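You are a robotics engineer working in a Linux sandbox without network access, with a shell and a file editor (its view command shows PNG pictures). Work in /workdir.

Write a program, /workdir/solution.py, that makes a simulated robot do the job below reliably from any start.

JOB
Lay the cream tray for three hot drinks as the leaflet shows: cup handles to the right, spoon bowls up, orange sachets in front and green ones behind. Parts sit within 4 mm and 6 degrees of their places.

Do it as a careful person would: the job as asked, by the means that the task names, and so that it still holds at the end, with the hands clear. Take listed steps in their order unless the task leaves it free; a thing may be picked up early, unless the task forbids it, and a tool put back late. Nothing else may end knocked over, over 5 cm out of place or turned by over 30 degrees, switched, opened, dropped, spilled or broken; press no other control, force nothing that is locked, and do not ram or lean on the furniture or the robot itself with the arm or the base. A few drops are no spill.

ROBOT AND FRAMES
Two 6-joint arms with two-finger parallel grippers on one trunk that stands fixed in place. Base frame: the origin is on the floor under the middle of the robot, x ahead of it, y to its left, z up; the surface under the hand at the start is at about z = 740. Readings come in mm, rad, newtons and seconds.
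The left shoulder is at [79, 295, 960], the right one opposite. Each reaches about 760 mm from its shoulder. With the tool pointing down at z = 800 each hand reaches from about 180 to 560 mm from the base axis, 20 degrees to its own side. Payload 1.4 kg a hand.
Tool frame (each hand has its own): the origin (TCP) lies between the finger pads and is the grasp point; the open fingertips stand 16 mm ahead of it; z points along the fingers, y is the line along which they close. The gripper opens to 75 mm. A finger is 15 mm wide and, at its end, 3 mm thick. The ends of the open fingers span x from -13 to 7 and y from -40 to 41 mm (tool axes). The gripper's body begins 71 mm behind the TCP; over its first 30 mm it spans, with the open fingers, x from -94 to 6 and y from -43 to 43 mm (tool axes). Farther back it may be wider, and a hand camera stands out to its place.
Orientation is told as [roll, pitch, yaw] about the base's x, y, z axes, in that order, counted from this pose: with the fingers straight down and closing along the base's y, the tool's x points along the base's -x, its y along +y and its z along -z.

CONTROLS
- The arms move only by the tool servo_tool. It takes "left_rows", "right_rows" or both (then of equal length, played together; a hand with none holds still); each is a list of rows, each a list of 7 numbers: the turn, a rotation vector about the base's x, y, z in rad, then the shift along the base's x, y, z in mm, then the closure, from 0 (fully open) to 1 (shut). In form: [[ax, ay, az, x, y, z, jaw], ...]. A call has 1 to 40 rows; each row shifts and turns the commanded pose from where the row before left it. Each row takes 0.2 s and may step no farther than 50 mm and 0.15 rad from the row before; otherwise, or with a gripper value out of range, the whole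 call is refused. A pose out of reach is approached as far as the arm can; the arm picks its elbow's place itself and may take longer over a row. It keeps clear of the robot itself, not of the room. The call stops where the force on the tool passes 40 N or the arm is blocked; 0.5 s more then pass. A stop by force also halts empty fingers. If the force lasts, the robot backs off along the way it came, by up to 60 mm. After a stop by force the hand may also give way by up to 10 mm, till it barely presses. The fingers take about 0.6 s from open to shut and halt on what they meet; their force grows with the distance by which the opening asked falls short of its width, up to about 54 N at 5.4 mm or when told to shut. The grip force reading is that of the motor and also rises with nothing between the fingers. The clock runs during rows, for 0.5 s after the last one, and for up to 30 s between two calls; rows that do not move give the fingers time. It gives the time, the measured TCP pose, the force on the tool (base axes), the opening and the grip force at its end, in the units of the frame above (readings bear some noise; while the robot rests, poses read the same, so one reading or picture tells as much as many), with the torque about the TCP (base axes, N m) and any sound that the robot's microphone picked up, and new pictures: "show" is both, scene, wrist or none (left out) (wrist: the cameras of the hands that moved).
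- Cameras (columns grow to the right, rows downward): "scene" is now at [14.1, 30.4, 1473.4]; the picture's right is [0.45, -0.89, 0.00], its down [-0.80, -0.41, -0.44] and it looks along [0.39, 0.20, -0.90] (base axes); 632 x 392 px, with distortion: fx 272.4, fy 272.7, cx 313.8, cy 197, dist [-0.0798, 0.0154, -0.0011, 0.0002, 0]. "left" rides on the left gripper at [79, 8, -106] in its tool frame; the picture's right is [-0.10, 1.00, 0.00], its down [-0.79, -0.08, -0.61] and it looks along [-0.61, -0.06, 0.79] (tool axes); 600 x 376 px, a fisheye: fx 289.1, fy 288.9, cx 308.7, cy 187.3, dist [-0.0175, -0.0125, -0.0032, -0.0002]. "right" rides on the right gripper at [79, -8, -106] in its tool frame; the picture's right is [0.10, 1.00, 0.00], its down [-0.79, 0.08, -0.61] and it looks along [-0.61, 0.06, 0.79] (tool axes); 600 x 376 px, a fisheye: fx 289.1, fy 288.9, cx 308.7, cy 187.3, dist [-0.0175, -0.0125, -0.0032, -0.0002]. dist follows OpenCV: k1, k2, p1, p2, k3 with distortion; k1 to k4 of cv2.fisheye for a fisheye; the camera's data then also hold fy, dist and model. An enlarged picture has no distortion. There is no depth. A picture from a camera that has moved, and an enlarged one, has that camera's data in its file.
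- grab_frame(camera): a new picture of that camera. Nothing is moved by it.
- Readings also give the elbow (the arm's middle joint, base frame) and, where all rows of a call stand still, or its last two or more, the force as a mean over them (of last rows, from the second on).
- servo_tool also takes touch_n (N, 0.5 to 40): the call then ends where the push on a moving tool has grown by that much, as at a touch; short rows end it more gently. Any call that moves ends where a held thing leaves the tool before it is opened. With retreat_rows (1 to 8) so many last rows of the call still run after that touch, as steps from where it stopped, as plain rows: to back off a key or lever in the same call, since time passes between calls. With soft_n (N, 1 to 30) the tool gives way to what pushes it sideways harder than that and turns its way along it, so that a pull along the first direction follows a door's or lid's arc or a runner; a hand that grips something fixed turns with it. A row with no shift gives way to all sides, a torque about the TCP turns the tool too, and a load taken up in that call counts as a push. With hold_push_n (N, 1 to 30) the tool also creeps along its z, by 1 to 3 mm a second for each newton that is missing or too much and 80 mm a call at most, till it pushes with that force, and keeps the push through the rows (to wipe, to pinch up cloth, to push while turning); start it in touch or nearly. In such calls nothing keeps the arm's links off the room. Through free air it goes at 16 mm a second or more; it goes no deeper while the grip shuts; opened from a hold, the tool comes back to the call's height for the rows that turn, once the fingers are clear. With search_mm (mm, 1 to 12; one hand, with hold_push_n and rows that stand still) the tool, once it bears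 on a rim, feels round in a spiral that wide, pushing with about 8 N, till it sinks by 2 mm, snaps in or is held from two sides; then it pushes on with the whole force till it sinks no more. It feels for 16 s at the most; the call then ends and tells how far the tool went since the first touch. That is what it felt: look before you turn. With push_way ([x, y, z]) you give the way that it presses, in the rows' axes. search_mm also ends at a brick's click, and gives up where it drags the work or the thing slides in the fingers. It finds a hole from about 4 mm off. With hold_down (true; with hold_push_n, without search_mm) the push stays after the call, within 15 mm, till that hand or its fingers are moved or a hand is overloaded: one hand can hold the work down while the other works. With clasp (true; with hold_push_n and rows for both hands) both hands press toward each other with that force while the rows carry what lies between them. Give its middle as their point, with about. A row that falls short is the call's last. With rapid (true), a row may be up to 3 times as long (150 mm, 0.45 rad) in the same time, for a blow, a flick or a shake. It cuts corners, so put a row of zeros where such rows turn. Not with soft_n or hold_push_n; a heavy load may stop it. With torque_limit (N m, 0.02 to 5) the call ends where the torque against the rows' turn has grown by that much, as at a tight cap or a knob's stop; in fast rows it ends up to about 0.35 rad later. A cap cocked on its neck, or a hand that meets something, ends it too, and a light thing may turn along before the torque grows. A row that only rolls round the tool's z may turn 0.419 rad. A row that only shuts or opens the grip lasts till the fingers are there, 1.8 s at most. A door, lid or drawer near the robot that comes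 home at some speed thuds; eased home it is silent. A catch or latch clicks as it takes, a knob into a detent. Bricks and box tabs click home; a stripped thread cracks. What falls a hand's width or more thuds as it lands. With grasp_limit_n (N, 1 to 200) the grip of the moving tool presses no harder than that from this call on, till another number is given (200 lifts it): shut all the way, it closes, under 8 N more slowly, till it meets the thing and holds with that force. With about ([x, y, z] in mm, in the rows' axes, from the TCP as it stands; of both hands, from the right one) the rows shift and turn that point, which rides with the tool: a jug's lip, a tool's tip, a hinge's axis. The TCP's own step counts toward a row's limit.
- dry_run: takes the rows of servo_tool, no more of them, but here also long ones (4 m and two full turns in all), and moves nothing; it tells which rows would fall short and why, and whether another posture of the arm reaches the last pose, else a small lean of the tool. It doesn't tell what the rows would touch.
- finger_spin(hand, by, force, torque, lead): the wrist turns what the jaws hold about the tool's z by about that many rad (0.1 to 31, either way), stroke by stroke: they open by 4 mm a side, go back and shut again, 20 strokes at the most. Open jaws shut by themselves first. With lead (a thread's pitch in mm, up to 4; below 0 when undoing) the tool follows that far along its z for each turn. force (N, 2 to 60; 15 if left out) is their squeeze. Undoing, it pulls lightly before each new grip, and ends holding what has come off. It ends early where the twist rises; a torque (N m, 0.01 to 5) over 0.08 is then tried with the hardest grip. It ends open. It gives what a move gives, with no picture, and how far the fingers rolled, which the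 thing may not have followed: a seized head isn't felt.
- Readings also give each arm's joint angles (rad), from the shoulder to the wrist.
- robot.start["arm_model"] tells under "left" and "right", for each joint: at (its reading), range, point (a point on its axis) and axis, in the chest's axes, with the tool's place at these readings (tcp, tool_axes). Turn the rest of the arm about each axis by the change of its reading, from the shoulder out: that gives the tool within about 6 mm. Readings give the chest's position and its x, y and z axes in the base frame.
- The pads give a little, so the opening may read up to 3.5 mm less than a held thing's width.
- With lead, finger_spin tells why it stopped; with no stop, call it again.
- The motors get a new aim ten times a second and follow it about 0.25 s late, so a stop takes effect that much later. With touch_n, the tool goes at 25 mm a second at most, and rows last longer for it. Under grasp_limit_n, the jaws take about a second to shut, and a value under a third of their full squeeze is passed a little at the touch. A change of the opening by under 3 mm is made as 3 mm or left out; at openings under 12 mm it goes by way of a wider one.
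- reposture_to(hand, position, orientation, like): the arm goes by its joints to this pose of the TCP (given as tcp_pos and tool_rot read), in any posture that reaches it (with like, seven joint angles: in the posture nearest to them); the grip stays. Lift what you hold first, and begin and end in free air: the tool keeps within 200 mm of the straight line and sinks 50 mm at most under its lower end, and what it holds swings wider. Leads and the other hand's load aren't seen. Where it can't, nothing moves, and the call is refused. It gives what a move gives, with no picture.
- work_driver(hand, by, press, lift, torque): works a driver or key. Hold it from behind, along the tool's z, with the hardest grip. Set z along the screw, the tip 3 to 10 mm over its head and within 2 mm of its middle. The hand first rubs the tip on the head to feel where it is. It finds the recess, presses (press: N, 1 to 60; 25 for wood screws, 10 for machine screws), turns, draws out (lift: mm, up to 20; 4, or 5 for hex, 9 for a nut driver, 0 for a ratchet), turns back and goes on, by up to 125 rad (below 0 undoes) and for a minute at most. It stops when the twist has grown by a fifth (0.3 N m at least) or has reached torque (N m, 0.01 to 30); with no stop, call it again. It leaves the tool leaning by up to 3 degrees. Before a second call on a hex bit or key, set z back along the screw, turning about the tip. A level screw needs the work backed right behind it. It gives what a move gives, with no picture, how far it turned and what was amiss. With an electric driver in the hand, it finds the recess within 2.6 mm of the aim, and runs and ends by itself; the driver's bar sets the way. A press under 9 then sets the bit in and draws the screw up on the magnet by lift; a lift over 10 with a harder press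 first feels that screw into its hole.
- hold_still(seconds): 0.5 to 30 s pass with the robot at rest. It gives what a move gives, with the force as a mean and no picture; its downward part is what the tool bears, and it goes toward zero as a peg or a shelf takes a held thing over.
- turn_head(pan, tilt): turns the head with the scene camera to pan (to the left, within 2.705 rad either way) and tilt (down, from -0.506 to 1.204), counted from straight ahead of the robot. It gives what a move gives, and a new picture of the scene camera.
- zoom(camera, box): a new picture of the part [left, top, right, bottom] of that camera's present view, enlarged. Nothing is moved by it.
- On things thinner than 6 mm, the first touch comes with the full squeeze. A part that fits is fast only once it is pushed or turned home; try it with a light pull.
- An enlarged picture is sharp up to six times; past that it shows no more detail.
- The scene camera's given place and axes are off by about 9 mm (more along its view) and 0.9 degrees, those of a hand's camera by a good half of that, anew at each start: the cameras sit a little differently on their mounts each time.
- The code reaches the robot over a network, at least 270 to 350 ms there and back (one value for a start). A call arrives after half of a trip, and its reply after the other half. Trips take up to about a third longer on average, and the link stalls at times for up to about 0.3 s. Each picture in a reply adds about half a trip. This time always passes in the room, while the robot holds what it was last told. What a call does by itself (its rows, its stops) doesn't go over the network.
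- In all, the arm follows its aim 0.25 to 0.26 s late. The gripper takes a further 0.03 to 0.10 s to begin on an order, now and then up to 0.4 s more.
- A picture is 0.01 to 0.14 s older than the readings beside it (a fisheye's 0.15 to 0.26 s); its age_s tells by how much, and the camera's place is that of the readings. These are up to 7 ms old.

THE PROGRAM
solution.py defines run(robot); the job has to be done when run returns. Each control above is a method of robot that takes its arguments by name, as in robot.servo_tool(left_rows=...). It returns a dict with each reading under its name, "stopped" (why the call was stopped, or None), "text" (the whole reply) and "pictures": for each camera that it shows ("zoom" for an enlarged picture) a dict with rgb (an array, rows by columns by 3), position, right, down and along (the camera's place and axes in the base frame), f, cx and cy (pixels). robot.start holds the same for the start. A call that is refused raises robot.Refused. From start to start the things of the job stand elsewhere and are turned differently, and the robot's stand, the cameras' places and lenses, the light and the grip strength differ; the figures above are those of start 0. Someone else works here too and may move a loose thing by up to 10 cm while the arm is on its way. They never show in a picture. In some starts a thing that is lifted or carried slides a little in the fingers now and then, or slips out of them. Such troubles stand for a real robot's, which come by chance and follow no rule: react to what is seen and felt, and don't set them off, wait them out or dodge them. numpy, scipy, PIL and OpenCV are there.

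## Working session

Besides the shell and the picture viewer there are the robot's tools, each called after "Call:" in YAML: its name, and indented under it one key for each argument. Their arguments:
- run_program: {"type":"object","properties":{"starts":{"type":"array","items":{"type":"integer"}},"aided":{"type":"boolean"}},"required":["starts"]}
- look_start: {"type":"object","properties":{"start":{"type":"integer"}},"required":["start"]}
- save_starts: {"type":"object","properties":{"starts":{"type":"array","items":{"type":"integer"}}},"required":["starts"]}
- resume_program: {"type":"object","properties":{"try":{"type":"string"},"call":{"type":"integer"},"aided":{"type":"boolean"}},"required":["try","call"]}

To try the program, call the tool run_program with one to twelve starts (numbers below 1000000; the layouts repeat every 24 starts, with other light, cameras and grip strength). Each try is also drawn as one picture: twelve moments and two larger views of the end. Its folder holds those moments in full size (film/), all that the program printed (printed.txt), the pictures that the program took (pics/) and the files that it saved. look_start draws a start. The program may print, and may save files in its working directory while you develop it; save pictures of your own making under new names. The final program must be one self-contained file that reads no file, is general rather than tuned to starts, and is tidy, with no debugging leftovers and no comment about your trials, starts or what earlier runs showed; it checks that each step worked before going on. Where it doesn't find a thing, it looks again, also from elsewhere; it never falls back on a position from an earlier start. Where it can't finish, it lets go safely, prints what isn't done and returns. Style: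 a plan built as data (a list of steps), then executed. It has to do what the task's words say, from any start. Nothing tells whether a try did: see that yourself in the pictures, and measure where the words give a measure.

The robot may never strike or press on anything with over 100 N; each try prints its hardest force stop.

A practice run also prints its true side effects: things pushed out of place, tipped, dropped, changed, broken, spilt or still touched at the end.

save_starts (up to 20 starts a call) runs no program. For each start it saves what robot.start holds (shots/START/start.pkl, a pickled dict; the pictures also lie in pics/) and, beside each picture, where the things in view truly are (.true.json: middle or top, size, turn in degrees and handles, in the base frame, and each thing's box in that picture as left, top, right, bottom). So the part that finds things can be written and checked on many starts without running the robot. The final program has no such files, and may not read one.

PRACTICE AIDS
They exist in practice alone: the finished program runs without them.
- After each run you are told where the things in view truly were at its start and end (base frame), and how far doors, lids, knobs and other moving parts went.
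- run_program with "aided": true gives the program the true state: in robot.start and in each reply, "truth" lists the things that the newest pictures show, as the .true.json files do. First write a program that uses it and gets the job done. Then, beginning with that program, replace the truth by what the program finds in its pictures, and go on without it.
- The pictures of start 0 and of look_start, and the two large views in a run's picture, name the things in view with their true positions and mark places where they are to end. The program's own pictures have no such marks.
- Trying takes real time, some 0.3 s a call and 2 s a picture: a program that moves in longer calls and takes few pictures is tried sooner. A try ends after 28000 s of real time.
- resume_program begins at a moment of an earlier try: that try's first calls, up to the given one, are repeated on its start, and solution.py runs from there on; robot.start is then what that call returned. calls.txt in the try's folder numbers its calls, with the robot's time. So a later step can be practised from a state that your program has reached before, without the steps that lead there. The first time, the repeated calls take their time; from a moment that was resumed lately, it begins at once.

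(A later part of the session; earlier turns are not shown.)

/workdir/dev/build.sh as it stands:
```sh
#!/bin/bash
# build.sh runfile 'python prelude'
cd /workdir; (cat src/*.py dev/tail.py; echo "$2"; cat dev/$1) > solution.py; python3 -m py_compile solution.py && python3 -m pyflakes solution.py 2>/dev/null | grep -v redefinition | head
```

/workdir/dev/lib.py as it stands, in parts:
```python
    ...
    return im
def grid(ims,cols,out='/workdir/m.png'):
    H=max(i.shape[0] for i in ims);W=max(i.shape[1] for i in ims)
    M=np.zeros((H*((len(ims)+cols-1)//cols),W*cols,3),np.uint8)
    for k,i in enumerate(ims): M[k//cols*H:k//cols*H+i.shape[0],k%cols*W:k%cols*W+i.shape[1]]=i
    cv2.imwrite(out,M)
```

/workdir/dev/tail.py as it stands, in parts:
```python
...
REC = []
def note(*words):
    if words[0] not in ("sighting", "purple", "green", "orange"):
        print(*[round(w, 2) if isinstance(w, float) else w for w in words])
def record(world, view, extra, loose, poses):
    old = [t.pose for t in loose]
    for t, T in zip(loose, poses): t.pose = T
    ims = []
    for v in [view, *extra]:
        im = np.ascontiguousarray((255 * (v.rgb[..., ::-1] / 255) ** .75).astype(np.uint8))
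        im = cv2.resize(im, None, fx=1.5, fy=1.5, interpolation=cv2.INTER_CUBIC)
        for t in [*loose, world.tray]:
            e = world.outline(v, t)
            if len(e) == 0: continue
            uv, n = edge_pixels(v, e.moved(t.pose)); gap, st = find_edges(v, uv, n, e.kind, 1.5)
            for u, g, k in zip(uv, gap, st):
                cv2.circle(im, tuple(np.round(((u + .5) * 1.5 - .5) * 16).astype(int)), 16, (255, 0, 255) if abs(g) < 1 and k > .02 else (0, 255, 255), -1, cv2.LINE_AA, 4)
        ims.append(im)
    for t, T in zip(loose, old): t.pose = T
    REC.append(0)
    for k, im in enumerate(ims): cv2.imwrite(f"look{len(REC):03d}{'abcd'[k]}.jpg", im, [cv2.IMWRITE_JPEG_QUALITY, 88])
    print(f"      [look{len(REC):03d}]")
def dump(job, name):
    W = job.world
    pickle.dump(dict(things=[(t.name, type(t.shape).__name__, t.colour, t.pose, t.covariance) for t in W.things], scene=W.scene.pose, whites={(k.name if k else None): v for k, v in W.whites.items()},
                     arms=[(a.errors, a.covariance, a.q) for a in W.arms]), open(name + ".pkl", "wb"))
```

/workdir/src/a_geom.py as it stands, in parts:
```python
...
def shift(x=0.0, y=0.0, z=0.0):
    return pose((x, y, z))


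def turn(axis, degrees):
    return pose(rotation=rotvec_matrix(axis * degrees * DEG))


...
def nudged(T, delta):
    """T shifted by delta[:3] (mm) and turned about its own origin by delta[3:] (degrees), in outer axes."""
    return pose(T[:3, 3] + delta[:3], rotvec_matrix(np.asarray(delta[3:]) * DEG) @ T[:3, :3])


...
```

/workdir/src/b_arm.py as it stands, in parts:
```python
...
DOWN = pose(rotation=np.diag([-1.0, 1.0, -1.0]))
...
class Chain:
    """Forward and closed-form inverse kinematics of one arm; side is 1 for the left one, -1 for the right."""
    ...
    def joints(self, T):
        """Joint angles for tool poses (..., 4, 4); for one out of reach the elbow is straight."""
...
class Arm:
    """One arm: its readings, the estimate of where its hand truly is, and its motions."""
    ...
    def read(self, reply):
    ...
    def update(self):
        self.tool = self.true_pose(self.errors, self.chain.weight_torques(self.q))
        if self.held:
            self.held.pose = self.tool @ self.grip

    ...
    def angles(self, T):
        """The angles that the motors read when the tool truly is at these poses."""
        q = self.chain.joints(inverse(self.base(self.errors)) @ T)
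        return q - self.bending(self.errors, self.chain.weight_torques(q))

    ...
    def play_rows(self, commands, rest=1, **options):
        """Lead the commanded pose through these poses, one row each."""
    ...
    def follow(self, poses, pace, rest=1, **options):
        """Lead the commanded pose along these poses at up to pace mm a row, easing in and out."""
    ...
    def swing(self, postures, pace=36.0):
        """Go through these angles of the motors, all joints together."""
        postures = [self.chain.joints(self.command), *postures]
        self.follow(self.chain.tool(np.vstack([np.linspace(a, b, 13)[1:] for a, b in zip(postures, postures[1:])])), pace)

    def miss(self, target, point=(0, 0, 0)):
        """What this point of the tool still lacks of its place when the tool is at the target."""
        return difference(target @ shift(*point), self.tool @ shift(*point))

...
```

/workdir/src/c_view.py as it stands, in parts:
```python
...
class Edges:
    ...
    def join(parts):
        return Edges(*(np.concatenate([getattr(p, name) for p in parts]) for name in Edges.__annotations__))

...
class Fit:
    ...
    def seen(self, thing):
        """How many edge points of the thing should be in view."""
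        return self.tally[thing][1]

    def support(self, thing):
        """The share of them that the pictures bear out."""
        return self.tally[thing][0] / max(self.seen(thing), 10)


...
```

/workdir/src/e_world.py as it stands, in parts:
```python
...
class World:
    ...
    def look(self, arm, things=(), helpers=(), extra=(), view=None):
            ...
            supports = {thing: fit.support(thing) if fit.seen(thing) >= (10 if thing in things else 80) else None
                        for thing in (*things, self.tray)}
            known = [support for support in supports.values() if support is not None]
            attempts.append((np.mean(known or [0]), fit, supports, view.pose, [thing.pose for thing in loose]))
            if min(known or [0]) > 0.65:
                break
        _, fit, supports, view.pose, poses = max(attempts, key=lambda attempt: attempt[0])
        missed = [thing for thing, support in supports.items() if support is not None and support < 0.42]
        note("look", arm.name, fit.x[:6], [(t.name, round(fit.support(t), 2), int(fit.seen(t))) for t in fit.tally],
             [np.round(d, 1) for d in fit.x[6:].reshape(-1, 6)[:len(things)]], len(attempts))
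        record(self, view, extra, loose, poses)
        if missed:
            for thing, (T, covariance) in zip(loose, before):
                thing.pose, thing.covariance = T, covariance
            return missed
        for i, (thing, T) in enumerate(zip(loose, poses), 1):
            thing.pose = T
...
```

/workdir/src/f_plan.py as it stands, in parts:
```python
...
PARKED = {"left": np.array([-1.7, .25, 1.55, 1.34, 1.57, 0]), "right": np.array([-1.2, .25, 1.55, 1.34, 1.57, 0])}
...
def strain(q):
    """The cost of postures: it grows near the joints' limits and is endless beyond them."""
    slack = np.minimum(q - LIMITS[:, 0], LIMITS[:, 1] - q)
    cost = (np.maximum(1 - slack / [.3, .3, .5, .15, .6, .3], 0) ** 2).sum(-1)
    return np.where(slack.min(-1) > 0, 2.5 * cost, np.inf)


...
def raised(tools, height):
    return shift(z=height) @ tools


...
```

```bash
cd /workdir; python3 - <<'EOF'
p='src/e_world.py';s=open(p).read()
a=s.index('        note("look"');b=s.index('        record(')
s=s[:a]+'''        note("look", arm, fit, things, len(attempts))
'''+s[b:]
open(p,'w').write(s)
p='dev/tail.py';s=open(p).read()
s=s.replace('''    if words[0] not in''','''    if words[0] == "look":
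        _, arm, fit, things, n = words
        f = lambda v: " ".join("%.1f" % x for x in v)
        print(f"L{len(REC)+1:03d}{'!'*(n-1)} cam[{f(fit.x[:6])}]", *[f"{t.name[0]}{t.name.split()[-1][:3]} {fit.support(t):.2f}/{fit.seen(t):.0f} [{f(d)}]" for t, d in zip(things, fit.x[6:].reshape(-1, 6))],
              *[f"tray {fit.support(t):.2f}/{fit.seen(t):.0f}" for t in fit.tally if t.name == "tray"])
    elif words[0] not in''').replace('''    print(f"      [look{len(REC):03d}]")\n''','')
open(p,'w').write(s)
EOF
cat > dev/pp.py <<'EOF'
import re,sys
for l in open(sys.argv[1]):
    l=re.sub(r'np.float64\(([-\d.]+)\)',r'\1',l.rstrip());l=l.replace('array','')
    m=re.match(r"look (\w+) (\[.*?\]) (\[\(.*\)\]) (\[.*\]) (\d)$",l)
    if m:
        t=eval(m[3]);n=m[4].count('(');l=f"L {m[2]} "+' '.join(f'{a[0]}{a.split()[-1][:3]} {b}/{c}' for a,b,c in t[:n]+t[-1:])+' '+re.sub(r'[ ()]','',m[4])+' '+'!'*(int(m[5])-1)
    if l.strip().startswith('[look'): print(l.strip()[5:8],end=' ');continue
    print(l)
EOF
python3 dev/pp.py runs/014_start0/printed.txt | cut -c1-190 | head -150
```

```text
fingers [-1.6  0.8 -1.1  0.2 -0.0 -0.1] 0.85
L [-14.5  -3.5  -0.2   0.2  -2.3  -2.5] ttra 0.98/556 [] 
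001 fingers [-0.0 -0.0  0.1  0.1  0.0 -0.1] 0.89
L [-0.2 -0.8  0.7 -0.1 -0.1  0.0] ttra 0.97/474 [] 
002 fingers [-0.0 -0.0  0.0  0.1  0.0 -0.1] 0.93
L [ 0.6  1.0 -0.3  0.1  0.1  0.2] ttra 0.98/556 [] 
003 fingers [-0.0 -0.1 -0.0  0.0  0.0 -0.0] 0.95
L [-1.3 -0.8  1.0  0.4 -0.0  0.1] ttra 0.98/571 [] 
004 fingers [-0.0 -0.1 -0.0  0.0  0.0 -0.0] 0.92
L [-0.1  0.1  0.0  0.0 -0.1  0.0] ttra 0.96/517 [] 
005 fingers [-0.0 -0.1  0.0  0.0  0.0 -0.0] 0.93
L [-0.1 -0.1  0.1  0.0  0.0 -0.0] ttra 0.94/512 [] 
006 fingers [ 7.4  2.9 -2.6  0.2 -0.0 -0.1] 0.91
L [-11.4  -0.6   2.1   0.5  -2.0   2.2] ttra 0.96/539 [] 
007 fingers [ 0.1  0.0 -0.2  0.1 -0.0 -0.1] 0.93
L [ 1.5  0.8  0.6 -0.1 -0.2 -0.3] ttra 0.95/533 [] 
008 fingers [ 0.0 -0.0 -0.1  0.0 -0.0 -0.0] 0.9
L [ 0.8 -0.8  0.4 -0.1 -0.3 -0.2] ttra 0.94/537 [] 
009 left [ -0.2  -0.3  -0.3  -1.7   0.4  -3.0 -21.2 -10.3   2.2   0.1  -0.1   0.1  -1.5   0.3  -0.8   0.3  -0.1  -0.4] [0.6 0.6 0.7 0.6 0.3 0.3 1.6 1.5 2.5 0.2 0.4 0.6 0.1 0.4 0.2 0.1 0.1 0.
right [  0.9  -0.1  -0.5  -1.0   0.9  -0.9  -8.5 -10.9  -0.1  -0.3  -0.1   0.6   7.6   2.9  -2.9   0.3  -0.0  -0.2] [0.7 0.8 0.7 0.6 0.5 0.5 3.7 2.6 3.3 0.5 0.5 0.7 0.2 0.4 0.4 0.1 0.1 0.2]
===== white jar 21
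route white jar 0.0 left True
L [ 0.3 -0.2 -1.4 -0.2 -0.0  0.0] wjar 0.94/108 ttra 0.0/0 [[-1.2,-3.8,3.6,-0.2,0.0,-0.0]] 
010   approach 42.0 [-0.4  0.6  2.7  0.4 -0.0 -0.1]
L [-0.1 -0.1 -0.3 -0.1 -0.0 -0.0] wjar 0.94/108 ttra 0.0/0 [[-0.0,0.2,0.4,0.1,-0.1,-0.0]] 
011   approach 33.0 [-0.5  0.7  1.0  0.2  0.1 -0.1]
L [ 0.1  0.1 -0.2 -0.0  0.0 -0.0] wjar 0.9/111 ttra 0.0/0 [[-0.1,0.0,0.1,0.1,-0.0,-0.0]] 
012 L [ 0.2 -0.0  0.4  0.0  0.1 -0.0] wjar 0.85/112 ttra 0.0/0 [[0.2,-0.2,-0.5,-0.1,-0.0,-0.0]] 
013   at [-0.2  0.2 -1.9 -0.3 -0.1 -0.1] [-0.5  0.0  0.2]
  width 53.1
L [ 0.1 -0.0 -0.2 -0.0  0.0  0.0] wjar 0.76/104 ttra 0.0/0 [[-0.7,0.1,0.3,-0.1,-0.4,0.0]] 
014   put cost 0.0
L [-0.3 -1.2  0.7 -0.0 -0.1 -0.1] wjar 0.8/103 ttra 0.94/212 [[0.2,0.1,-0.3,0.0,0.1,-0.0]] 
015   lower 35.0 [ 0.4 -0.1 -2.9 -0.3 -0.0 -0.4] [-0.7 -0.9 -0.5]
L [-0.1  0.0 -0.3 -0.0 -0.0 -0.1] wjar 0.78/104 ttra 0.87/221 [[-0.0,-0.1,-0.0,0.3,-0.1,0.0]] 
016   lower 20.1 [ 1.8 -0.5  0.9 -0.1 -0.3  0.1] [-3.0  2.2 -0.7]
L [-0.0 -0.0 -0.1 -0.0  0.0 -0.0] wjar 0.76/104 ttra 0.82/227 [[-0.0,0.0,-0.0,-0.1,-0.0,-0.0]] 
017   lower 13.1 [ 0.0 -0.0  2.1  0.1  0.1  0.2] [ 1.6 -0.1 -1.8]
L [ 0.2 -0.2  0.1 -0.0 -0.0 -0.0] wjar 0.79/104 ttra 0.91/220 [[0.1,0.1,-0.1,-0.4,0.2,-0.0]] 
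018   lower 9.1 [-2.2  0.3 -1.6 -0.2  0.6  0.3] [-2.7  1.2 -1.2]
L [ 0.1 -0.1  0.1 -0.0 -0.0 -0.0] wjar 0.76/83 ttra 0.89/227 [[0.4,0.0,-0.3,0.0,0.3,-0.0]] 
019   lower 0 [ 0.7 -1.1  0.8 -0.2 -0.0 -0.0] [ 0.0 -1.4  5.7]
L [-0.0  1.0 -0.5  0.0  0.0  0.0] wjar 0.92/88 ttra 0.93/264 [[0.1,-0.5,1.8,-0.3,0.2,0.0]] 
020   placed (1.1054060838446018, 0.18688340706360246)
===== yellow jar 23
route yellow jar 2.6 right True
L [-3.5 -0.2  0.7 -0.0  0.2 -0.1] yjar 0.76/120 ttra 0.0/0 [[6.0,-3.4,-2.3,-1.5,-1.4,0.0]] !
021   approach 42.0 [-0.2 -0.7 -1.1 -0.2 -0.1  0.3]
L [-0.4  0.0 -0.3  0.0  0.0 -0.0] yjar 0.69/120 ttra 0.0/0 [[-0.1,0.1,0.3,0.2,0.1,0.1]] 
022   approach 33.0 [-1.2 -0.6 -0.8 -0.1  0.5  0.6]
L [-0.0  0.3  0.2  0.1 -0.0  0.0] yjar 0.7/122 ttra 0.0/0 [[-0.4,-0.1,0.0,0.2,0.1,0.0]] 
023 L [ 0.3 -0.5 -0.6  0.0  0.0 -0.0] yjar 0.82/125 ttra 0.0/0 [[-0.6,0.6,0.3,0.3,0.4,0.0]] 
024   at [-0.3  0.6  1.2  0.2  0.6 -0.3] [0.3 0.5 1.0]
  width 53.5
L [-0.2 -0.1 -0.0  0.0  0.0  0.0] yjar 0.78/114 ttra 0.0/0 [[-0.9,0.6,-0.4,-0.1,0.2,0.0]] 
025   put cost 1.43
L [ 1.2 -2.1 -0.0  0.0 -0.1 -0.1] yjar 0.81/113 ttra 0.9/408 [[0.2,0.1,-0.3,0.0,0.4,-0.1]] 
026   lower 35.0 [ 1.7  8.8  0.4  1.5 -1.1  0.9] [-3.1 -1.7 -1.1]
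L [ 0.2 -0.2 -0.1  0.0 -0.0 -0.0] yjar 0.82/113 ttra 0.89/367 [[0.3,-0.1,-0.4,-0.0,0.0,0.1]] 
027   lower 20.1 [-0.9  1.9  0.4  0.2 -0.1  0.2] [-2.4 -2.3  0.8]
L [ 0.2  0.0  0.1 -0.0 -0.0 -0.0] yjar 0.78/112 ttra 0.9/358 [[-0.1,0.1,0.1,-0.0,-0.0,0.0]] 
028   lower 13.1 [-0.6 -2.0 -0.9 -0.4  0.2 -0.1] [-0.2 -0.2 -0.1]
L [-0.0 -0.0 -0.0  0.0 -0.0 -0.0] yjar 0.76/109 ttra 0.89/350 [[-0.4,0.2,0.4,0.0,-0.0,-0.1]] 
029   lower 9.1 [ 1.6 -0.6  1.5 -0.1 -0.0 -0.2] [-2.7 -2.0 -0.2]
L [-0.3  0.2  0.3  0.0  0.0  0.0] yjar 0.75/93 ttra 0.86/345 [[-0.1,0.1,0.2,0.0,0.3,-0.1]] 
030   lower 0 [ 0.6 -0.7  0.5  0.1  0.2 -0.2] [ 0.2 -0.8  1.6]
L [-0.3 -0.1 -0.5 -0.0  0.0  0.1] yjar 0.82/97 ttra 0.91/406 [[-0.5,-0.7,-0.8,0.5,0.1,0.0]] 
031   placed (1.9058203368250426, 0.6761762411757605)
===== white lid 29
route white lid 0.1 left True
L [-0.1  0.3 -0.1  0.0 -0.1  0.0] wlid 0.9/50 ttra 0.91/356 [[-0.9,-1.6,3.3,-0.4,0.0,0.0]] 
032   approach 29.0 [-0.7 -1.4 -0.4 -0.1  0.2  0.0]
L [-0.2 -0.3 -0.3 -0.0  0.1 -0.0] wlid 0.85/47 ttra 0.9/350 [[-0.1,-0.0,0.1,-0.1,0.1,-0.0]] 
033   approach 20.0 [ 0.4  1.0 -0.3 -0.1 -0.1 -0.0]
L [-0.0  0.0  0.1 -0.0 -0.0  0.0] wlid 0.87/45 ttra 0.86/334 [[0.0,0.1,0.1,-0.1,0.1,-0.0]] 
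034 L [-0.2  0.1 -0.2 -0.0  0.0  0.0] wlid 0.86/37 ttra 0.89/289 [[0.0,-0.0,-0.0,-0.0,-0.0,0.0]] 
035   at [-0.1 -0.0  0.8  0.0 -0.1 -0.3] [0.7 0.1 0.2]
  width 15.1
L [-0.0 -0.1 -0.1 -0.0  0.0  0.0] wlid 0.96/51 ttra 0.91/362 [[-0.8,0.3,-0.1,-0.0,-0.1,0.2]] 
036   put cost 0.08
L [ 0.3  0.4 -0.1  0.1 -0.0  0.0] wjar 0.86/22 wlid 1.0/51 ttra 0.94/338 [[0.1,-0.0,0.0,0.1,0.0,-0.0],[-0.1,0.0,0.3,0.0,0.1,0.0]] 
037   lower 35.0 [-0.1 -0.6  0.5  0.9  0.4 -0.7] [-2.1  1.3 -0.2]
L [-0.1  0.1  0.1  0.0  0.0  0.0] wjar 0.9/21 wlid 0.96/51 ttra 0.91/329 [[0.0,0.0,0.0,0.1,-0.1,-0.0],[-0.1,-0.0,0.0,-0.0,0.0,-0.0]] 
038   lower 20.7 [ 2.1 -0.2 -1.6 -0.1 -0.7 -0.1] [ 0.3  0.1 -0.1]
L [ 0.1  0.1  0.0  0.0 -0.0 -0.0] wjar 0.7/23 wlid 0.98/51 ttra 0.88/314 [[0.8,1.0,-0.4,-1.9,0.7,0.0],[-0.2,0.0,-0.1,0.0,0.3,0.0]] !
039   lower 13.7 [ 1.4  2.2  0.2 -2.5  0.8  0.3] [ 0.5 -0.5  0.7]
L [-0.2 -0.6 -0.2 -0.1  0.0 -0.0] wjar 0.64/14 wlid 0.94/51 ttra 0.88/314 [[0.2,0.3,-0.2,-0.2,0.0,-0.1],[-0.1,-0.1,0.2,-0.1,-0.0,-0.1]] !
040   lower 9.7 [ 0.4 -0.3 -0.3 -1.1  0.1  0.4] [-0.4 -0.2  0.1]
L [-0.4 -0.3  0.5 -0.0  0.0 -0.0] wjar 0.2/3 wlid 0.69/52 ttra 0.81/306 [[0.2,0.0,0.0,0.0,-0.1,0.0],[-0.7,-0.2,-0.1,0.6,5.1,0.1]] 
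041   lower 0 [ 0.2 -1.3 -1.5 -4.6  1.7  0.0] [-3.9 -4.1 16.0]
L [ 0.2 -0.0 -0.3 -0.0 -0.0 -0.0] wlid 0.73/59 ttra 0.92/327 [[-6.3,1.4,-0.0,1.4,-0.8,0.0]] !
042   placed (3.35213804943137, 6.869409156710659)
===== yellow lid 33
route yellow lid 0.2 left True
L [-0.4  0.3 -0.4  0.1  0.0  0.0] ylid 0.82/40 ttra 0.95/64 [[-0.5,-0.4,2.3,-0.0,-0.0,0.0]] 
043   approach 29.0 [ 0.5 -0.4 -0.3 -0.3 -0.1  0.1]
L [ 0.0  0.2 -0.3  0.0  0.0  0.0] ylid 0.94/36 ttra 0.74/58 [[0.1,-0.4,0.2,-0.1,0.1,-0.0]] 
044   approach 20.0 [-1.4  1.7 -0.3  0.2 -0.1 -0.1]
L [-0.2 -0.1  0.0 -0.0  0.0  0.0] ylid 0.91/34 ttra 0.91/44 [[0.2,0.4,0.2,-0.1,0.0,0.0]] 
045 L [-0.1  0.1  0.0  0.0  0.0  0.0] ylid 1.0/20 ttra 0.88/43 [[0.0,-0.1,0.0,-0.1,-0.1,0.0]] 
046   at [ 0.6 -0.0  0.2 -0.2 -0.4 -0.3] [-0.2  1.1  0.9]
  width 14.9
L [ 0.1  0.2  0.0 -0.0  0.0  0.0] ylid 1.0/36 ttra 0.88/60 [[0.8,0.1,-0.6,-0.1,0.4,-0.0]] 
047   put cost 0.07
L [-0.2 -0.1 -0.4 -0.0  0.0  0.0] yjar 0.78/27 ylid 0.59/51 ttra 0.95/303 [[-3.1,-2.9,0.1,-0.6,0.3,0.0],[1.6,0.1,1.0,-0.3,-3.1,-0.1]] !
048   lower 35.0 [-1.8 -0.9  0.4 -3.3  1.3  1.1] [-2.3  0.7 -0.3]
L [-0.1 -0.2  0.1  0.0  0.0  0.0] yjar 0.58/24 ylid 0.82/51 ttra 0.94/314 [[-0.2,0.3,-0.1,0.1,0.0,-0.0],[-1.3,-0.2,-0.3,0.0,2.1,-0.2]] !
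049   lower 20.7 [ 2.0 -3.5  1.4  0.9 -0.9 -0.3] [1.1 0.2 0.4]
L [0.1 0.4 0.0 0.0 0.0 0.0] yjar 0.92/13 ylid 0.98/51 ttra 0.97/317 [[-0.2,-0.4,0.0,-0.0,0.1,-0.0],[-0.3,0.0,-0.1,0.1,0.4,0.0]] 
050   lower 13.7 [-0.2 -0.8 -0.2  1.5 -0.2 -0.4] [1.1 0.2 0.7]
L [ 0.0  0.2  0.0  0.0 -0.0 -0.0] yjar 0.86/14 ylid 0.88/51 ttra 0.95/289 [[0.2,-0.2,-0.7,0.1,0.7,-0.1],[-0.1,0.0,-0.1,-0.0,0.5,-0.0]] 
051   lower 9.7 [-2.1  0.7 -2.9  0.8  1.0 -0.0] [-3.2  0.9 -0.2]
L [ 0.0  0.1  0.3 -0.1  0.0  0.1] yjar 0.6/6 ylid 0.76/51 ttra 0.94/273 [[-0.2,-0.2,-0.2,-0.1,0.1,0.0],[0.1,0.1,-0.1,-0.3,0.5,-0.1]] 
052   lower 0 [ 3.4  3.0 -3.2  1.5 -1.0 -0.2] [ 1.4  1.8 14.9]
L [ 0.0  0.1 -0.4  0.0 -0.0 -0.0] yjar 0.76/33 ylid 0.8/51 ttra 0.95/294 [[0.4,-0.0,0.3,0.2,0.3,-0.1],[-0.1,-0.1,-0.3,-0.4,1.3,-0.2]] 
053   lower 20.7 [ 0.0 -3.3  1.1  0.1  0.1 -0.1] [-0.1 -0.4 -0.6]
L [-0.0  0.1  0.1  0.0 -0.0  0.0] yjar 0.76/21 ylid 0.9/51 ttra 0.94/292 [[0.1,-0.1,0.0,0.2,-0.0,-0.1],[-0.1,-0.1,-0.1,-0.1,0.1,-0.1]] 
054   lower 13.7 [ 1.7 -1.1 -4.1  0.3 -0.2  0.1] [ 0.9 -0.7 -0.1]
L [ 0.1  0.2 -0.0  0.0 -0.0 -0.0] yjar 0.71/17 ylid 0.92/51 ttra 0.96/291 [[0.1,-0.0,-0.1,0.4,-0.0,-0.2],[-0.3,-0.0,0.1,0.0,0.3,-0.0]] 
055   lower 9.7 [ 0.1  0.0 -1.2  1.0 -0.1 -0.3] [0.0 0.6 0.3]
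L [-0.0 -0.1  0.2 -0.0  0.0  0.0] yjar 0.2/2 ylid 0.86/51 ttra 0.92/286 [[0.1,0.1,0.0,0.0,-0.0,-0.0],[-0.1,-0.0,-0.1,0.4,0.8,0.1]] 
056   lower 0 [ 1.0  3.5 -3.5  1.7 -0.3 -0.1] [-1.5  3.9 15.9]
L [-0.2  0.2 -0.3 -0.0 -0.0  0.0] yjar 0.74/35 ylid 0.61/51 ttra 0.96/294 [[-0.0,0.0,0.2,0.1,-0.4,-0.1],[0.2,-0.0,0.1,-0.1,-0.2,-0.0]] !
057   lower 20.7 [ 0.1 -3.8  4.1 -1.6 -0.3  0.0] [-0.1  0.1 -0.7]
L [-0.2 -0.1 -0.1  0.0  0.0 -0.0] yjar 0.93/14 ylid 0.94/51 ttra 0.94/290 [[-0.1,-0.2,-0.0,0.2,0.0,0.1],[-0.4,0.1,-0.1,0.2,0.4,0.1]] 
058   lower 13.7 [ 2.5 -0.8  0.2  0.4 -0.5  0.0] [ 1.9 -0.3 -1.1]
L [ 0.1  0.2 -0.1 -0.0 -0.0  0.0] yjar 0.73/15 ylid 0.98/51 ttra 0.96/293 [[0.1,-0.1,0.0,0.2,-0.2,-0.1],[-0.0,0.0,-0.2,0.1,0.4,0.0]] 
059   lower 9.7 [-0.8  0.8 -1.5  1.2  0.0 -0.2] [ 2.7 -0.4  0.1]
L [-0.0 -0.0  0.4 -0.0  0.0  0.0] yjar 0.3/3 ylid 0.69/52 ttra 0.93/289 [[0.1,0.2,0.1,0.1,-0.0,-0.0],[0.8,0.1,0.1,0.0,0.8,0.0]] 
060   lower 0 [ 1.4  4.4 -2.5  1.8 -0.7 -0.1] [-0.8  1.9 14.1]
Traceback (most recent call last):
  File "solution.py", line 1919, in run
    job.carry_out(step)
    ~~~~~~~~~~~~~^^^^^^
  File "solution.py", line 1875, in carry_out
    hands.put(arm, goal)
    ~~~~~~~~~^^^^^^^^^^^
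  File "solution.py", line 1772, in put
    raise Trouble(f"the {thing.name} does not go down into its place")
<run_path>.Trouble: the yellow lid does not go down into its place
```

View /workdir/runs/014_start0/film.png

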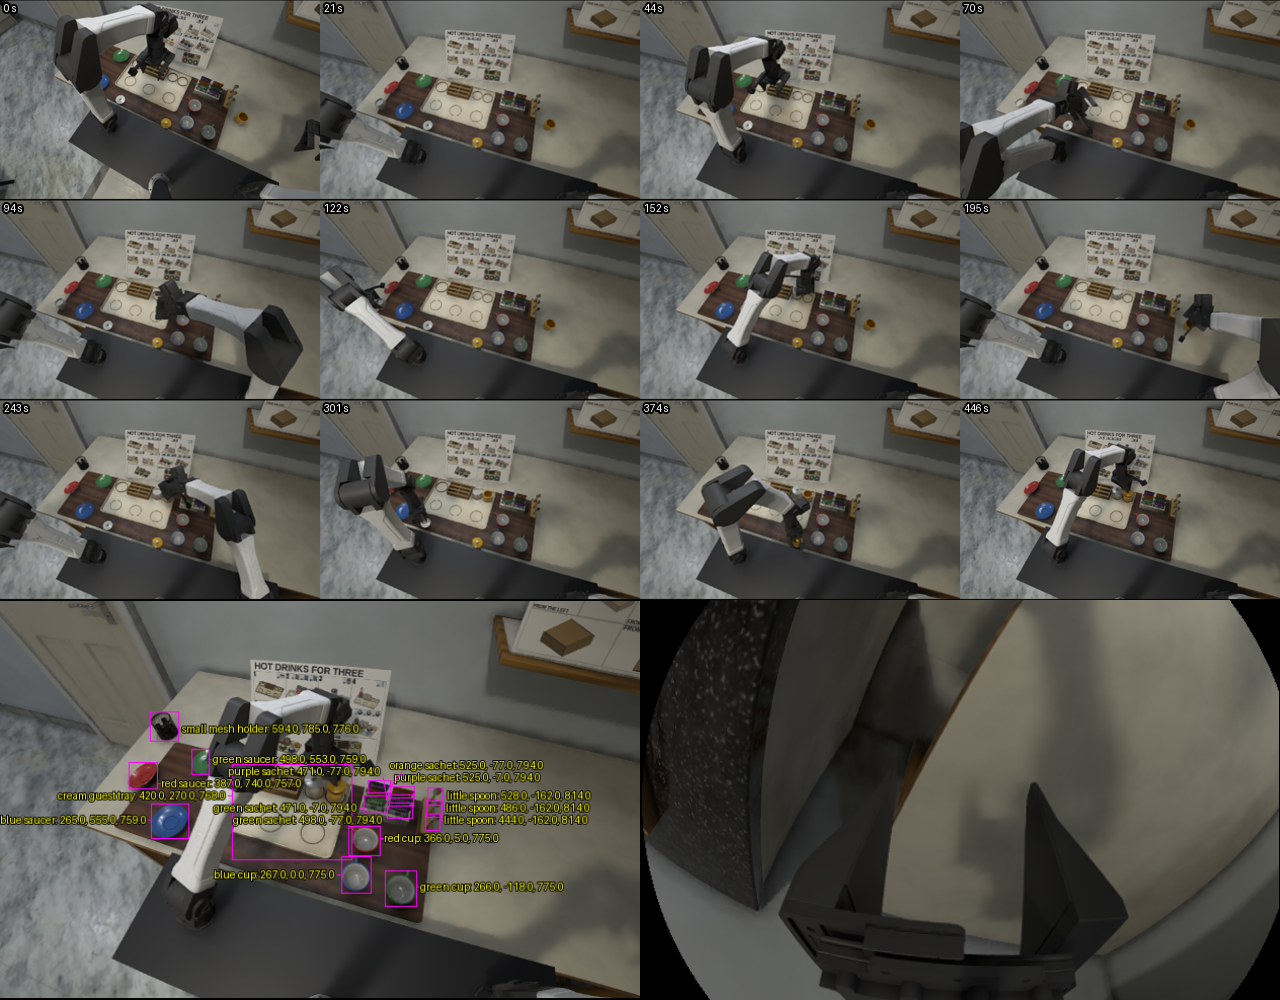

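```bash
cd /workdir; cat > dev/crop.py <<'EOF'
import sys,cv2,numpy as np
d=sys.argv[1];cols=int(sys.argv[2]);x0,y0,x1,y1=map(int,sys.argv[3].split(','));s=float(sys.argv[4]);ims=[]
import glob
d=glob.glob(f'/workdir/runs/{d}*')[0] if '/' not in d else d
for n in sys.argv[5:]:
    im=cv2.imread(f'{d}/look{n if n[-1] in "abcd" else n+"a"}.jpg');im=im if n[-1]=='b' and x1-x0>700 else im[y0:y1,x0:x1]
    im=cv2.resize(im,None,fx=s,fy=s,interpolation=cv2.INTER_AREA if s<1 else cv2.INTER_CUBIC);cv2.putText(im,n,(4,16),0,.55,(0,255,0),1);ims.append(im)
H=max(i.shape[0] for i in ims);W=max(i.shape[1] for i in ims)
M=np.zeros((H*((len(ims)+cols-1)//cols),W*cols,3),np.uint8)
for k,i in enumerate(ims): M[k//cols*H:k//cols*H+i.shape[0],k%cols*W:k%cols*W+i.shape[1]]=i
cv2.imwrite('/workdir/m.png',M)
EOF
python3 dev/crop.py 014 3 280,130,640,450 1.2 037 040 041 042 051 052
```

```text
(no output)
```

View /workdir/m.png

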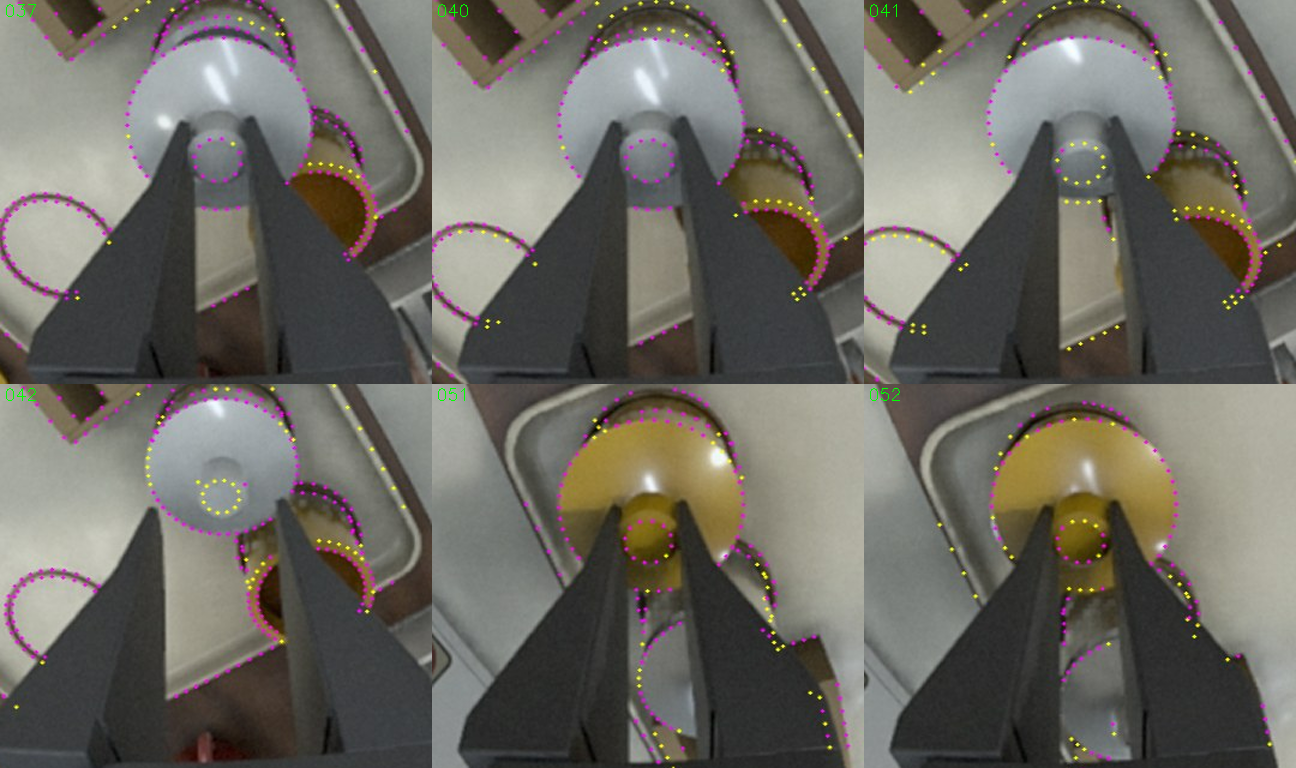

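```bash
cd /workdir; cat > dev/r_trk.py <<'EOF'

def run(robot):
    L,R=Arm(robot,'left'),Arm(robot,'right');rng=np.random.default_rng(1);LOG=[]
    R.swing([PARKED['right']]);a=L;a.errors*=0;a.update()
    real=robot.servo_tool
    class Rb:
        def servo_tool(s,**k):
            r=real(**k);LOG.append((k['left_rows'],a.command.copy(),{x:y for x,y in r.items() if x.startswith('left') or x=='clock'}));return r
    a.robot=Rb();res={}
    for trial in range(6):
        while True:
            T=shift(rng.uniform(330,540),rng.uniform(50,400),880);h=np.degrees(np.arctan2(T[1,3]-300,T[0,3]-60))
            T=T@turn(Z,h+rng.uniform(-40,40))@turn(Y,-rng.uniform(0,35))@turn(Z,rng.uniform(-40,40))@DOWN
            if np.isfinite(strain(a.angles(np.array([T,raised(T,60)])))).all():break
        for gain,rest in ((0,1),(0,8),(.35,1),(.6,1),(1,1),(.5,6)):
            a.swing([np.array([rng.choice([-1,.9]),.25,1.55,1.34,1.57,0]),a.angles(raised(T,70)),a.angles(raised(T,40))]);o=[];h0=40;off=np.zeros(6)
            a.play_rows([],1);o.append(a.miss(raised(T,40)))
            for h in (25,16,11,7,3,0):
                off+=gain*a.miss(raised(T,h0));h0=h
                a.follow([nudged(raised(T,h),off)],15,rest=rest);a.play_rows([],1);o.append(a.miss(raised(T,h)))
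            res.setdefault((gain,rest),[]).append(o)
    for k,v in res.items():
        v=np.array(v);print(k,'xy',np.sqrt((v[...,:2]**2).sum(-1).mean(0)),'z',np.sqrt((v[...,2]**2).mean(0)),'rot',np.sqrt((v[...,3:]**2).sum(-1).mean(0)))
    pickle.dump((LOG,res),open('trk.pkl','wb'))
EOF
dev/build.sh r_trk.py ''
```

```text
(no output)
```

Call:
run_program:
  starts: [0,5]

```text
start 0: the program ran to its end; ended at 901 s after 505 calls; force stops 0; side effects: none; picture: runs/015_start0/film.png
truly, at the start (base frame, mm): cream guest tray middle [420.0, 270.0, 768.0], turned -90.0 degrees; red saucer middle [387.0, 739.0, 757.0], turned -95.0 degrees; red cup middle [366.0, 5.0, 775.0], turned 60.0 degrees; green saucer middle [498.0, 553.0, 759.0], turned 105.0 degrees; green cup middle [266.0, -118.0, 775.0], turned -15.0 degrees; blue saucer middle [265.0, 555.0, 759.0], turned -90.0 degrees; blue cup middle [267.0, 0.0, 775.0], turned 10.0 degrees; small mesh holder middle [594.0, 785.0, 776.0], turned 174.0 degrees; little spoon middle [443.0, -162.0, 814.0], turned -90.0 degrees; little spoon middle [485.0, -162.0, 814.0], turned -90.0 degrees; little spoon middle [527.0, -162.0, 814.0], turned -90.0 degrees; green sachet middle [498.0, -77.0, 794.0], turned -90.0 degrees; green sachet middle [471.0, -7.0, 794.0], turned -90.0 degrees; purple sachet middle [525.0, -7.0, 794.0], turned -90.0 degrees; purple sachet middle [471.0, -77.0, 794.0], turned -90.0 degrees; orange sachet middle [525.0, -77.0, 794.0], turned -90.0 degrees
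truly, at the end (base frame, mm): cream guest tray middle [420.0, 270.0, 768.0], turned -90.0 degrees; red saucer middle [387.0, 739.0, 757.0], turned -95.0 degrees; red cup middle [366.0, 5.0, 775.0], turned 60.0 degrees; green saucer middle [498.0, 553.0, 759.0], turned 105.0 degrees; green cup middle [266.0, -118.0, 775.0], turned -15.0 degrees; blue saucer middle [265.0, 555.0, 759.0], turned -90.0 degrees; blue cup middle [267.0, 0.0, 775.0], turned 10.0 degrees; small mesh holder middle [594.0, 785.0, 776.0], turned 174.0 degrees; little spoon middle [443.0, -162.0, 814.0], turned -90.0 degrees; little spoon middle [485.0, -162.0, 814.0], turned -90.0 degrees; little spoon middle [527.0, -162.0, 814.0], turned -90.0 degrees; green sachet middle [498.0, -77.0, 794.0], turned -90.0 degrees; green sachet middle [471.0, -7.0, 794.0], turned -90.0 degrees; purple sachet middle [525.0, -7.0, 794.0], turned -90.0 degrees; purple sachet middle [471.0, -77.0, 794.0], turned -90.0 degrees; orange sachet middle [525.0, -77.0, 794.0], turned -90.0 degrees
(0, 1) xy [2.3 2.0 1.9 2.1 1.8 1.6 1.9] z [1.8 1.8 1.9 1.4 1.8 1.6 1.4] rot [0.8 0.7 0.7 0.7 0.7 0.7 0.7]
(0, 8) xy [2.4 2.0 1.8 2.0 1.8 1.8 1.8] z [1.8 1.4 1.5 1.5 1.2 1.1 0.9] rot [0.8 0.7 0.7 0.7 0.7 0.7 0.6]
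(0.35, 1) xy [2.4 1.2 0.9 0.6 0.5 0.5 0.5] z [1.7 0.9 0.9 0.6 0.5 0.8 0.4] rot [0.8 0.5 0.4 0.3 0.2 0.2 0.2]
(0.6, 1) xy [2.4 0.8 0.6 0.6 0.5 0.7 0.5] z [1.7 0.3 0.9 0.4 0.4 0.4 0.8] rot [0.7 0.4 0.2 0.1 0.2 0.2 0.2]
(1, 1) xy [2.1 0.7 0.6 0.6 0.8 0.7 0.5] z [1.7 0.6 0.6 0.7 0.8 0.4 0.7] rot [0.7 0.2 0.2 0.3 0.3 0.2 0.3]
(0.5, 6) xy [2.5 1.2 0.4 0.7 0.7 0.4 0.7] z [2.0 0.6 0.7 0.3 0.8 0.7 0.9] rot [0.8 0.4 0.2 0.2 0.2 0.1 0.2]

start 5: the program ran to its end; ended at 917 s after 505 calls; force stops 0; side effects: none; picture: runs/015_start5/film.png
truly, at the start (base frame, mm): cream guest tray middle [416.0, 235.0, 768.0], turned -91.0 degrees; red saucer middle [367.0, 676.0, 759.0], turned -120.0 degrees; red cup middle [359.0, -29.0, 775.0], turned 59.0 degrees; green saucer middle [584.0, 574.0, 755.0], turned -20.0 degrees; green cup middle [258.0, -151.0, 775.0], turned -16.0 degrees; blue saucer middle [265.0, 522.0, 759.0], turned -91.0 degrees; blue cup middle [260.0, -33.0, 775.0], turned 9.0 degrees; small mesh holder middle [528.0, 743.0, 776.0], turned 164.0 degrees; little spoon middle [435.0, -197.0, 814.0], turned -91.0 degrees; little spoon middle [477.0, -198.0, 814.0], turned -91.0 degrees; little spoon middle [519.0, -198.0, 814.0], turned -91.0 degrees; green sachet middle [490.0, -113.0, 794.0], turned -91.0 degrees; green sachet middle [464.0, -42.0, 794.0], turned -91.0 degrees; purple sachet middle [518.0, -43.0, 794.0], turned -91.0 degrees; purple sachet middle [463.0, -112.0, 794.0], turned -91.0 degrees; orange sachet middle [517.0, -113.0, 794.0], turned -91.0 degrees
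truly, at the end (base frame, mm): cream guest tray middle [416.0, 235.0, 768.0], turned -91.0 degrees; red saucer middle [367.0, 676.0, 759.0], turned -120.0 degrees; red cup middle [359.0, -29.0, 775.0], turned 59.0 degrees; green saucer middle [584.0, 574.0, 755.0], turned -20.0 degrees; green cup middle [258.0, -151.0, 775.0], turned -16.0 degrees; blue saucer middle [265.0, 522.0, 759.0], turned -91.0 degrees; blue cup middle [260.0, -33.0, 775.0], turned 9.0 degrees; small mesh holder middle [528.0, 743.0, 776.0], turned 164.0 degrees; little spoon middle [435.0, -197.0, 814.0], turned -91.0 degrees; little spoon middle [477.0, -198.0, 814.0], turned -91.0 degrees; little spoon middle [519.0, -198.0, 814.0], turned -91.0 degrees; green sachet middle [490.0, -113.0, 794.0], turned -91.0 degrees; green sachet middle [464.0, -42.0, 794.0], turned -91.0 degrees; purple sachet middle [518.0, -43.0, 794.0], turned -91.0 degrees; purple sachet middle [463.0, -112.0, 794.0], turned -91.0 degrees; orange sachet middle [517.0, -113.0, 794.0], turned -91.0 degrees
(0, 1) xy [2.6 2.2 2.2 2.0 2.3 2.3 2.1] z [1.8 1.8 1.6 1.3 1.1 1.2 1.5] rot [0.8 0.8 0.8 0.7 0.8 0.7 0.7]
(0, 8) xy [2.3 2.0 2.1 2.2 1.8 1.9 2.1] z [2.1 1.6 1.5 1.6 1.0 1.1 1.0] rot [0.8 0.8 0.8 0.8 0.7 0.7 0.7]
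(0.35, 1) xy [2.6 1.4 1.1 0.8 0.6 0.5 0.5] z [2.1 1.0 0.6 0.9 0.4 0.4 0.5] rot [0.7 0.5 0.4 0.3 0.2 0.2 0.2]
(0.6, 1) xy [2.5 0.9 0.8 0.7 0.6 0.7 0.8] z [2.0 0.8 0.9 0.6 0.4 0.6 0.9] rot [0.8 0.3 0.2 0.2 0.2 0.3 0.2]
(1, 1) xy [2.3 0.9 0.8 1.0 0.9 0.9 0.8] z [2.3 1.2 0.3 1.0 0.9 1.1 0.7] rot [0.7 0.3 0.2 0.3 0.3 0.2 0.2]
(0.5, 6) xy [3.0 1.3 0.7 0.6 0.9 0.7 0.8] z [1.3 1.4 0.5 0.4 1.0 0.5 0.6] rot [0.7 0.4 0.2 0.2 0.2 0.2 0.2]
```

```bash
cd /workdir; cat > dev/t.py <<'EOF'
exec(open('/workdir/dev/lib.py').read())
LOG,res=pickle.load(open('runs/015_start5/trk.pkl','rb'));ch=Chain(1)
np.set_printoptions(precision=1,suppress=True,linewidth=200,floatmode='fixed',sign=' ')
qc=np.array([ch.joints(c) for _,c,_ in LOG]);qr=np.array([np.delete(r['left_joint angles'],2) for _,_,r in LOG])
for i in list(range(14,28))+list(range(56,70)):
    print(i,len(LOG[i][0]),'dcmd',np.round(1000*(qc[i]-qc[i-1])).astype(int),'e',1000*(qc[i]-qr[i]),np.array(LOG[i][2]['left_wrist_force']))
print(LOG[20][2])
EOF
python3 dev/t.py
```

```text
14 35 dcmd [   0  -58 -103  160    0    0] e [ -1.0   5.9  -0.7 -11.5 -10.6  -9.3] [ 0.2 -1.3  0.7]
15 1 dcmd [ 0  0  0  0  0  0] e [ -1.0   5.9  -0.7 -10.5 -10.6  -9.3] [ 0.1 -0.2  1.1]
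16 11 dcmd [  0  19  41 -60   0   0] e [  0.0   1.7   3.4 -10.4  -9.6  -5.3] [ 0.1 -0.7  0.7]
17 1 dcmd [ 0  0  0  0  0  0] e [  0.0   1.7   1.4 -10.4  -9.6  -5.3] [-0.4  0.1  0.1]
18 10 dcmd [  0  13  23 -36   0   0] e [  0.0   0.5   1.6 -10.5  -9.6  -5.3] [-0.4 -0.1  0.5]
19 1 dcmd [ 0  0  0  0  0  0] e [  0.0   0.5   1.6 -10.5  -9.6  -5.3] [ 0.6  0.4  0.5]
20 9 dcmd [  0   8  12 -20   0   0] e [  2.0  -0.8   4.0 -10.6  -9.6  -5.3] [ 0.4 -0.1  1.0]
21 1 dcmd [ 0  0  0  0  0  0] e [  2.0  -0.8   4.0 -10.6  -9.6  -5.3] [ 0.1 -0.6  1.4]
22 9 dcmd [  0   6  10 -16   0   0] e [  2.0  -1.3   4.7 -11.7  -9.6  -5.3] [ 0.5  0.5  0.2]
23 1 dcmd [ 0  0  0  0  0  0] e [  2.0  -1.3   4.7 -11.7  -9.6  -5.3] [-0.3 -0.9  0.0]
24 9 dcmd [  0   7   9 -16   0   0] e [  2.0  -0.6   6.1 -11.8  -9.6  -5.3] [ 0.2 -1.3  0.5]
25 1 dcmd [ 0  0  0  0  0  0] e [  2.0  -0.6   6.1 -11.8  -9.6  -5.3] [-0.1  0.3  0.1]
26 9 dcmd [  0   5   7 -12   0   0] e [ 0.0  0.5  2.0 -9.9 -9.6 -5.3] [-0.1 -0.4 -0.3]
27 1 dcmd [ 0  0  0  0  0  0] e [ 0.0  0.5  2.0 -9.9 -9.6 -5.3] [ 0.0  0.1  0.3]
56 36 dcmd [  -5  -56 -113  179    6   -1] e [  6.0  -3.1   9.3 -17.5  -5.6  -2.3] [ 0.4  0.4  0.8]
57 1 dcmd [ 0  0  0  0  0  0] e [  6.0  -3.1   7.3 -13.5  -5.6  -2.3] [ 0.1 -0.1  0.8]
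58 4 dcmd [  5  16  48 -73  -6  -2] e [  6.9  -1.3   6.4 -15.2  -6.3  -4.5] [ 0.2  0.2  1.1]
59 1 dcmd [ 0  0  0  0  0  0] e [  6.9  -1.3   6.4 -15.2  -6.3  -4.5] [ 0.0  0.2  2.0]
60 3 dcmd [  3  15  22 -39   1   0] e [  3.1  -0.0   9.9 -19.1  -5.4  -4.2] [ 0.1 -0.2  1.9]
61 1 dcmd [ 0  0  0  0  0  0] e [  3.1  -2.0   7.9 -17.1  -5.4  -2.2] [-1.3 -0.5  0.3]
62 3 dcmd [ -5   8  14 -21  -2  -2] e [  2.2   0.7   7.3 -17.4  -7.1  -0.2] [ 0.2  0.7  0.7]
63 1 dcmd [ 0  0  0  0  0  0] e [  2.2   0.7   7.3 -17.4  -7.1  -0.2] [-1.2 -0.4  1.1]
64 2 dcmd [ -1   9   7 -16  -2   3] e [  3.9   4.2   5.4 -17.8  -4.8   3.3] [ 0.7  0.0  1.6]
65 1 dcmd [ 0  0  0  0  0  0] e [  3.9   2.2   5.4 -17.8  -4.8   3.3] [-0.3  0.5  1.5]
66 2 dcmd [  1   9   8 -17   3   3] e [ 3.4  4.4 -0.5 -8.3 -2.0  6.3] [ 0.8  0.2  1.0]
67 1 dcmd [ 0  0  0  0  0  0] e [ 5.4  3.4 -0.5 -8.3 -2.0  6.3] [-0.8  0.2 -0.3]
68 2 dcmd [ 2  3  3 -5  3  5] e [ 2.5  2.7 -0.0 -7.9 -0.8 10.9] [-1.8  0.6  0.5]
69 1 dcmd [ 0  0  0  0  0  0] e [ 2.5  2.7 -0.0 -7.9 -0.8 10.9] [-1.9 -0.2  0.1]
{'clock': 45.9, 'left_tcp_pos': [435.7, 384.4, 891.0], 'left_tool_rot': [0.164, -0.547, -0.579], 'left_wrist_force': [0.4, -0.1, 1.0], 'left_mean force': [0.04, -0.17, 1.19], 'left_torque': [0.02, 0.03, 0.04], 'left_grip_width': 75.0, 'left_finger_force': 0.0, 'left_joint angles': [-0.267, 0.175, 0.0, 2.049, 0.415, 1.292, -0.728], 'left_elbow': [123.9, 317.1, 1220.0], "left joints allow a turn about the tool's z of": [1.222, -2.967]}
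```

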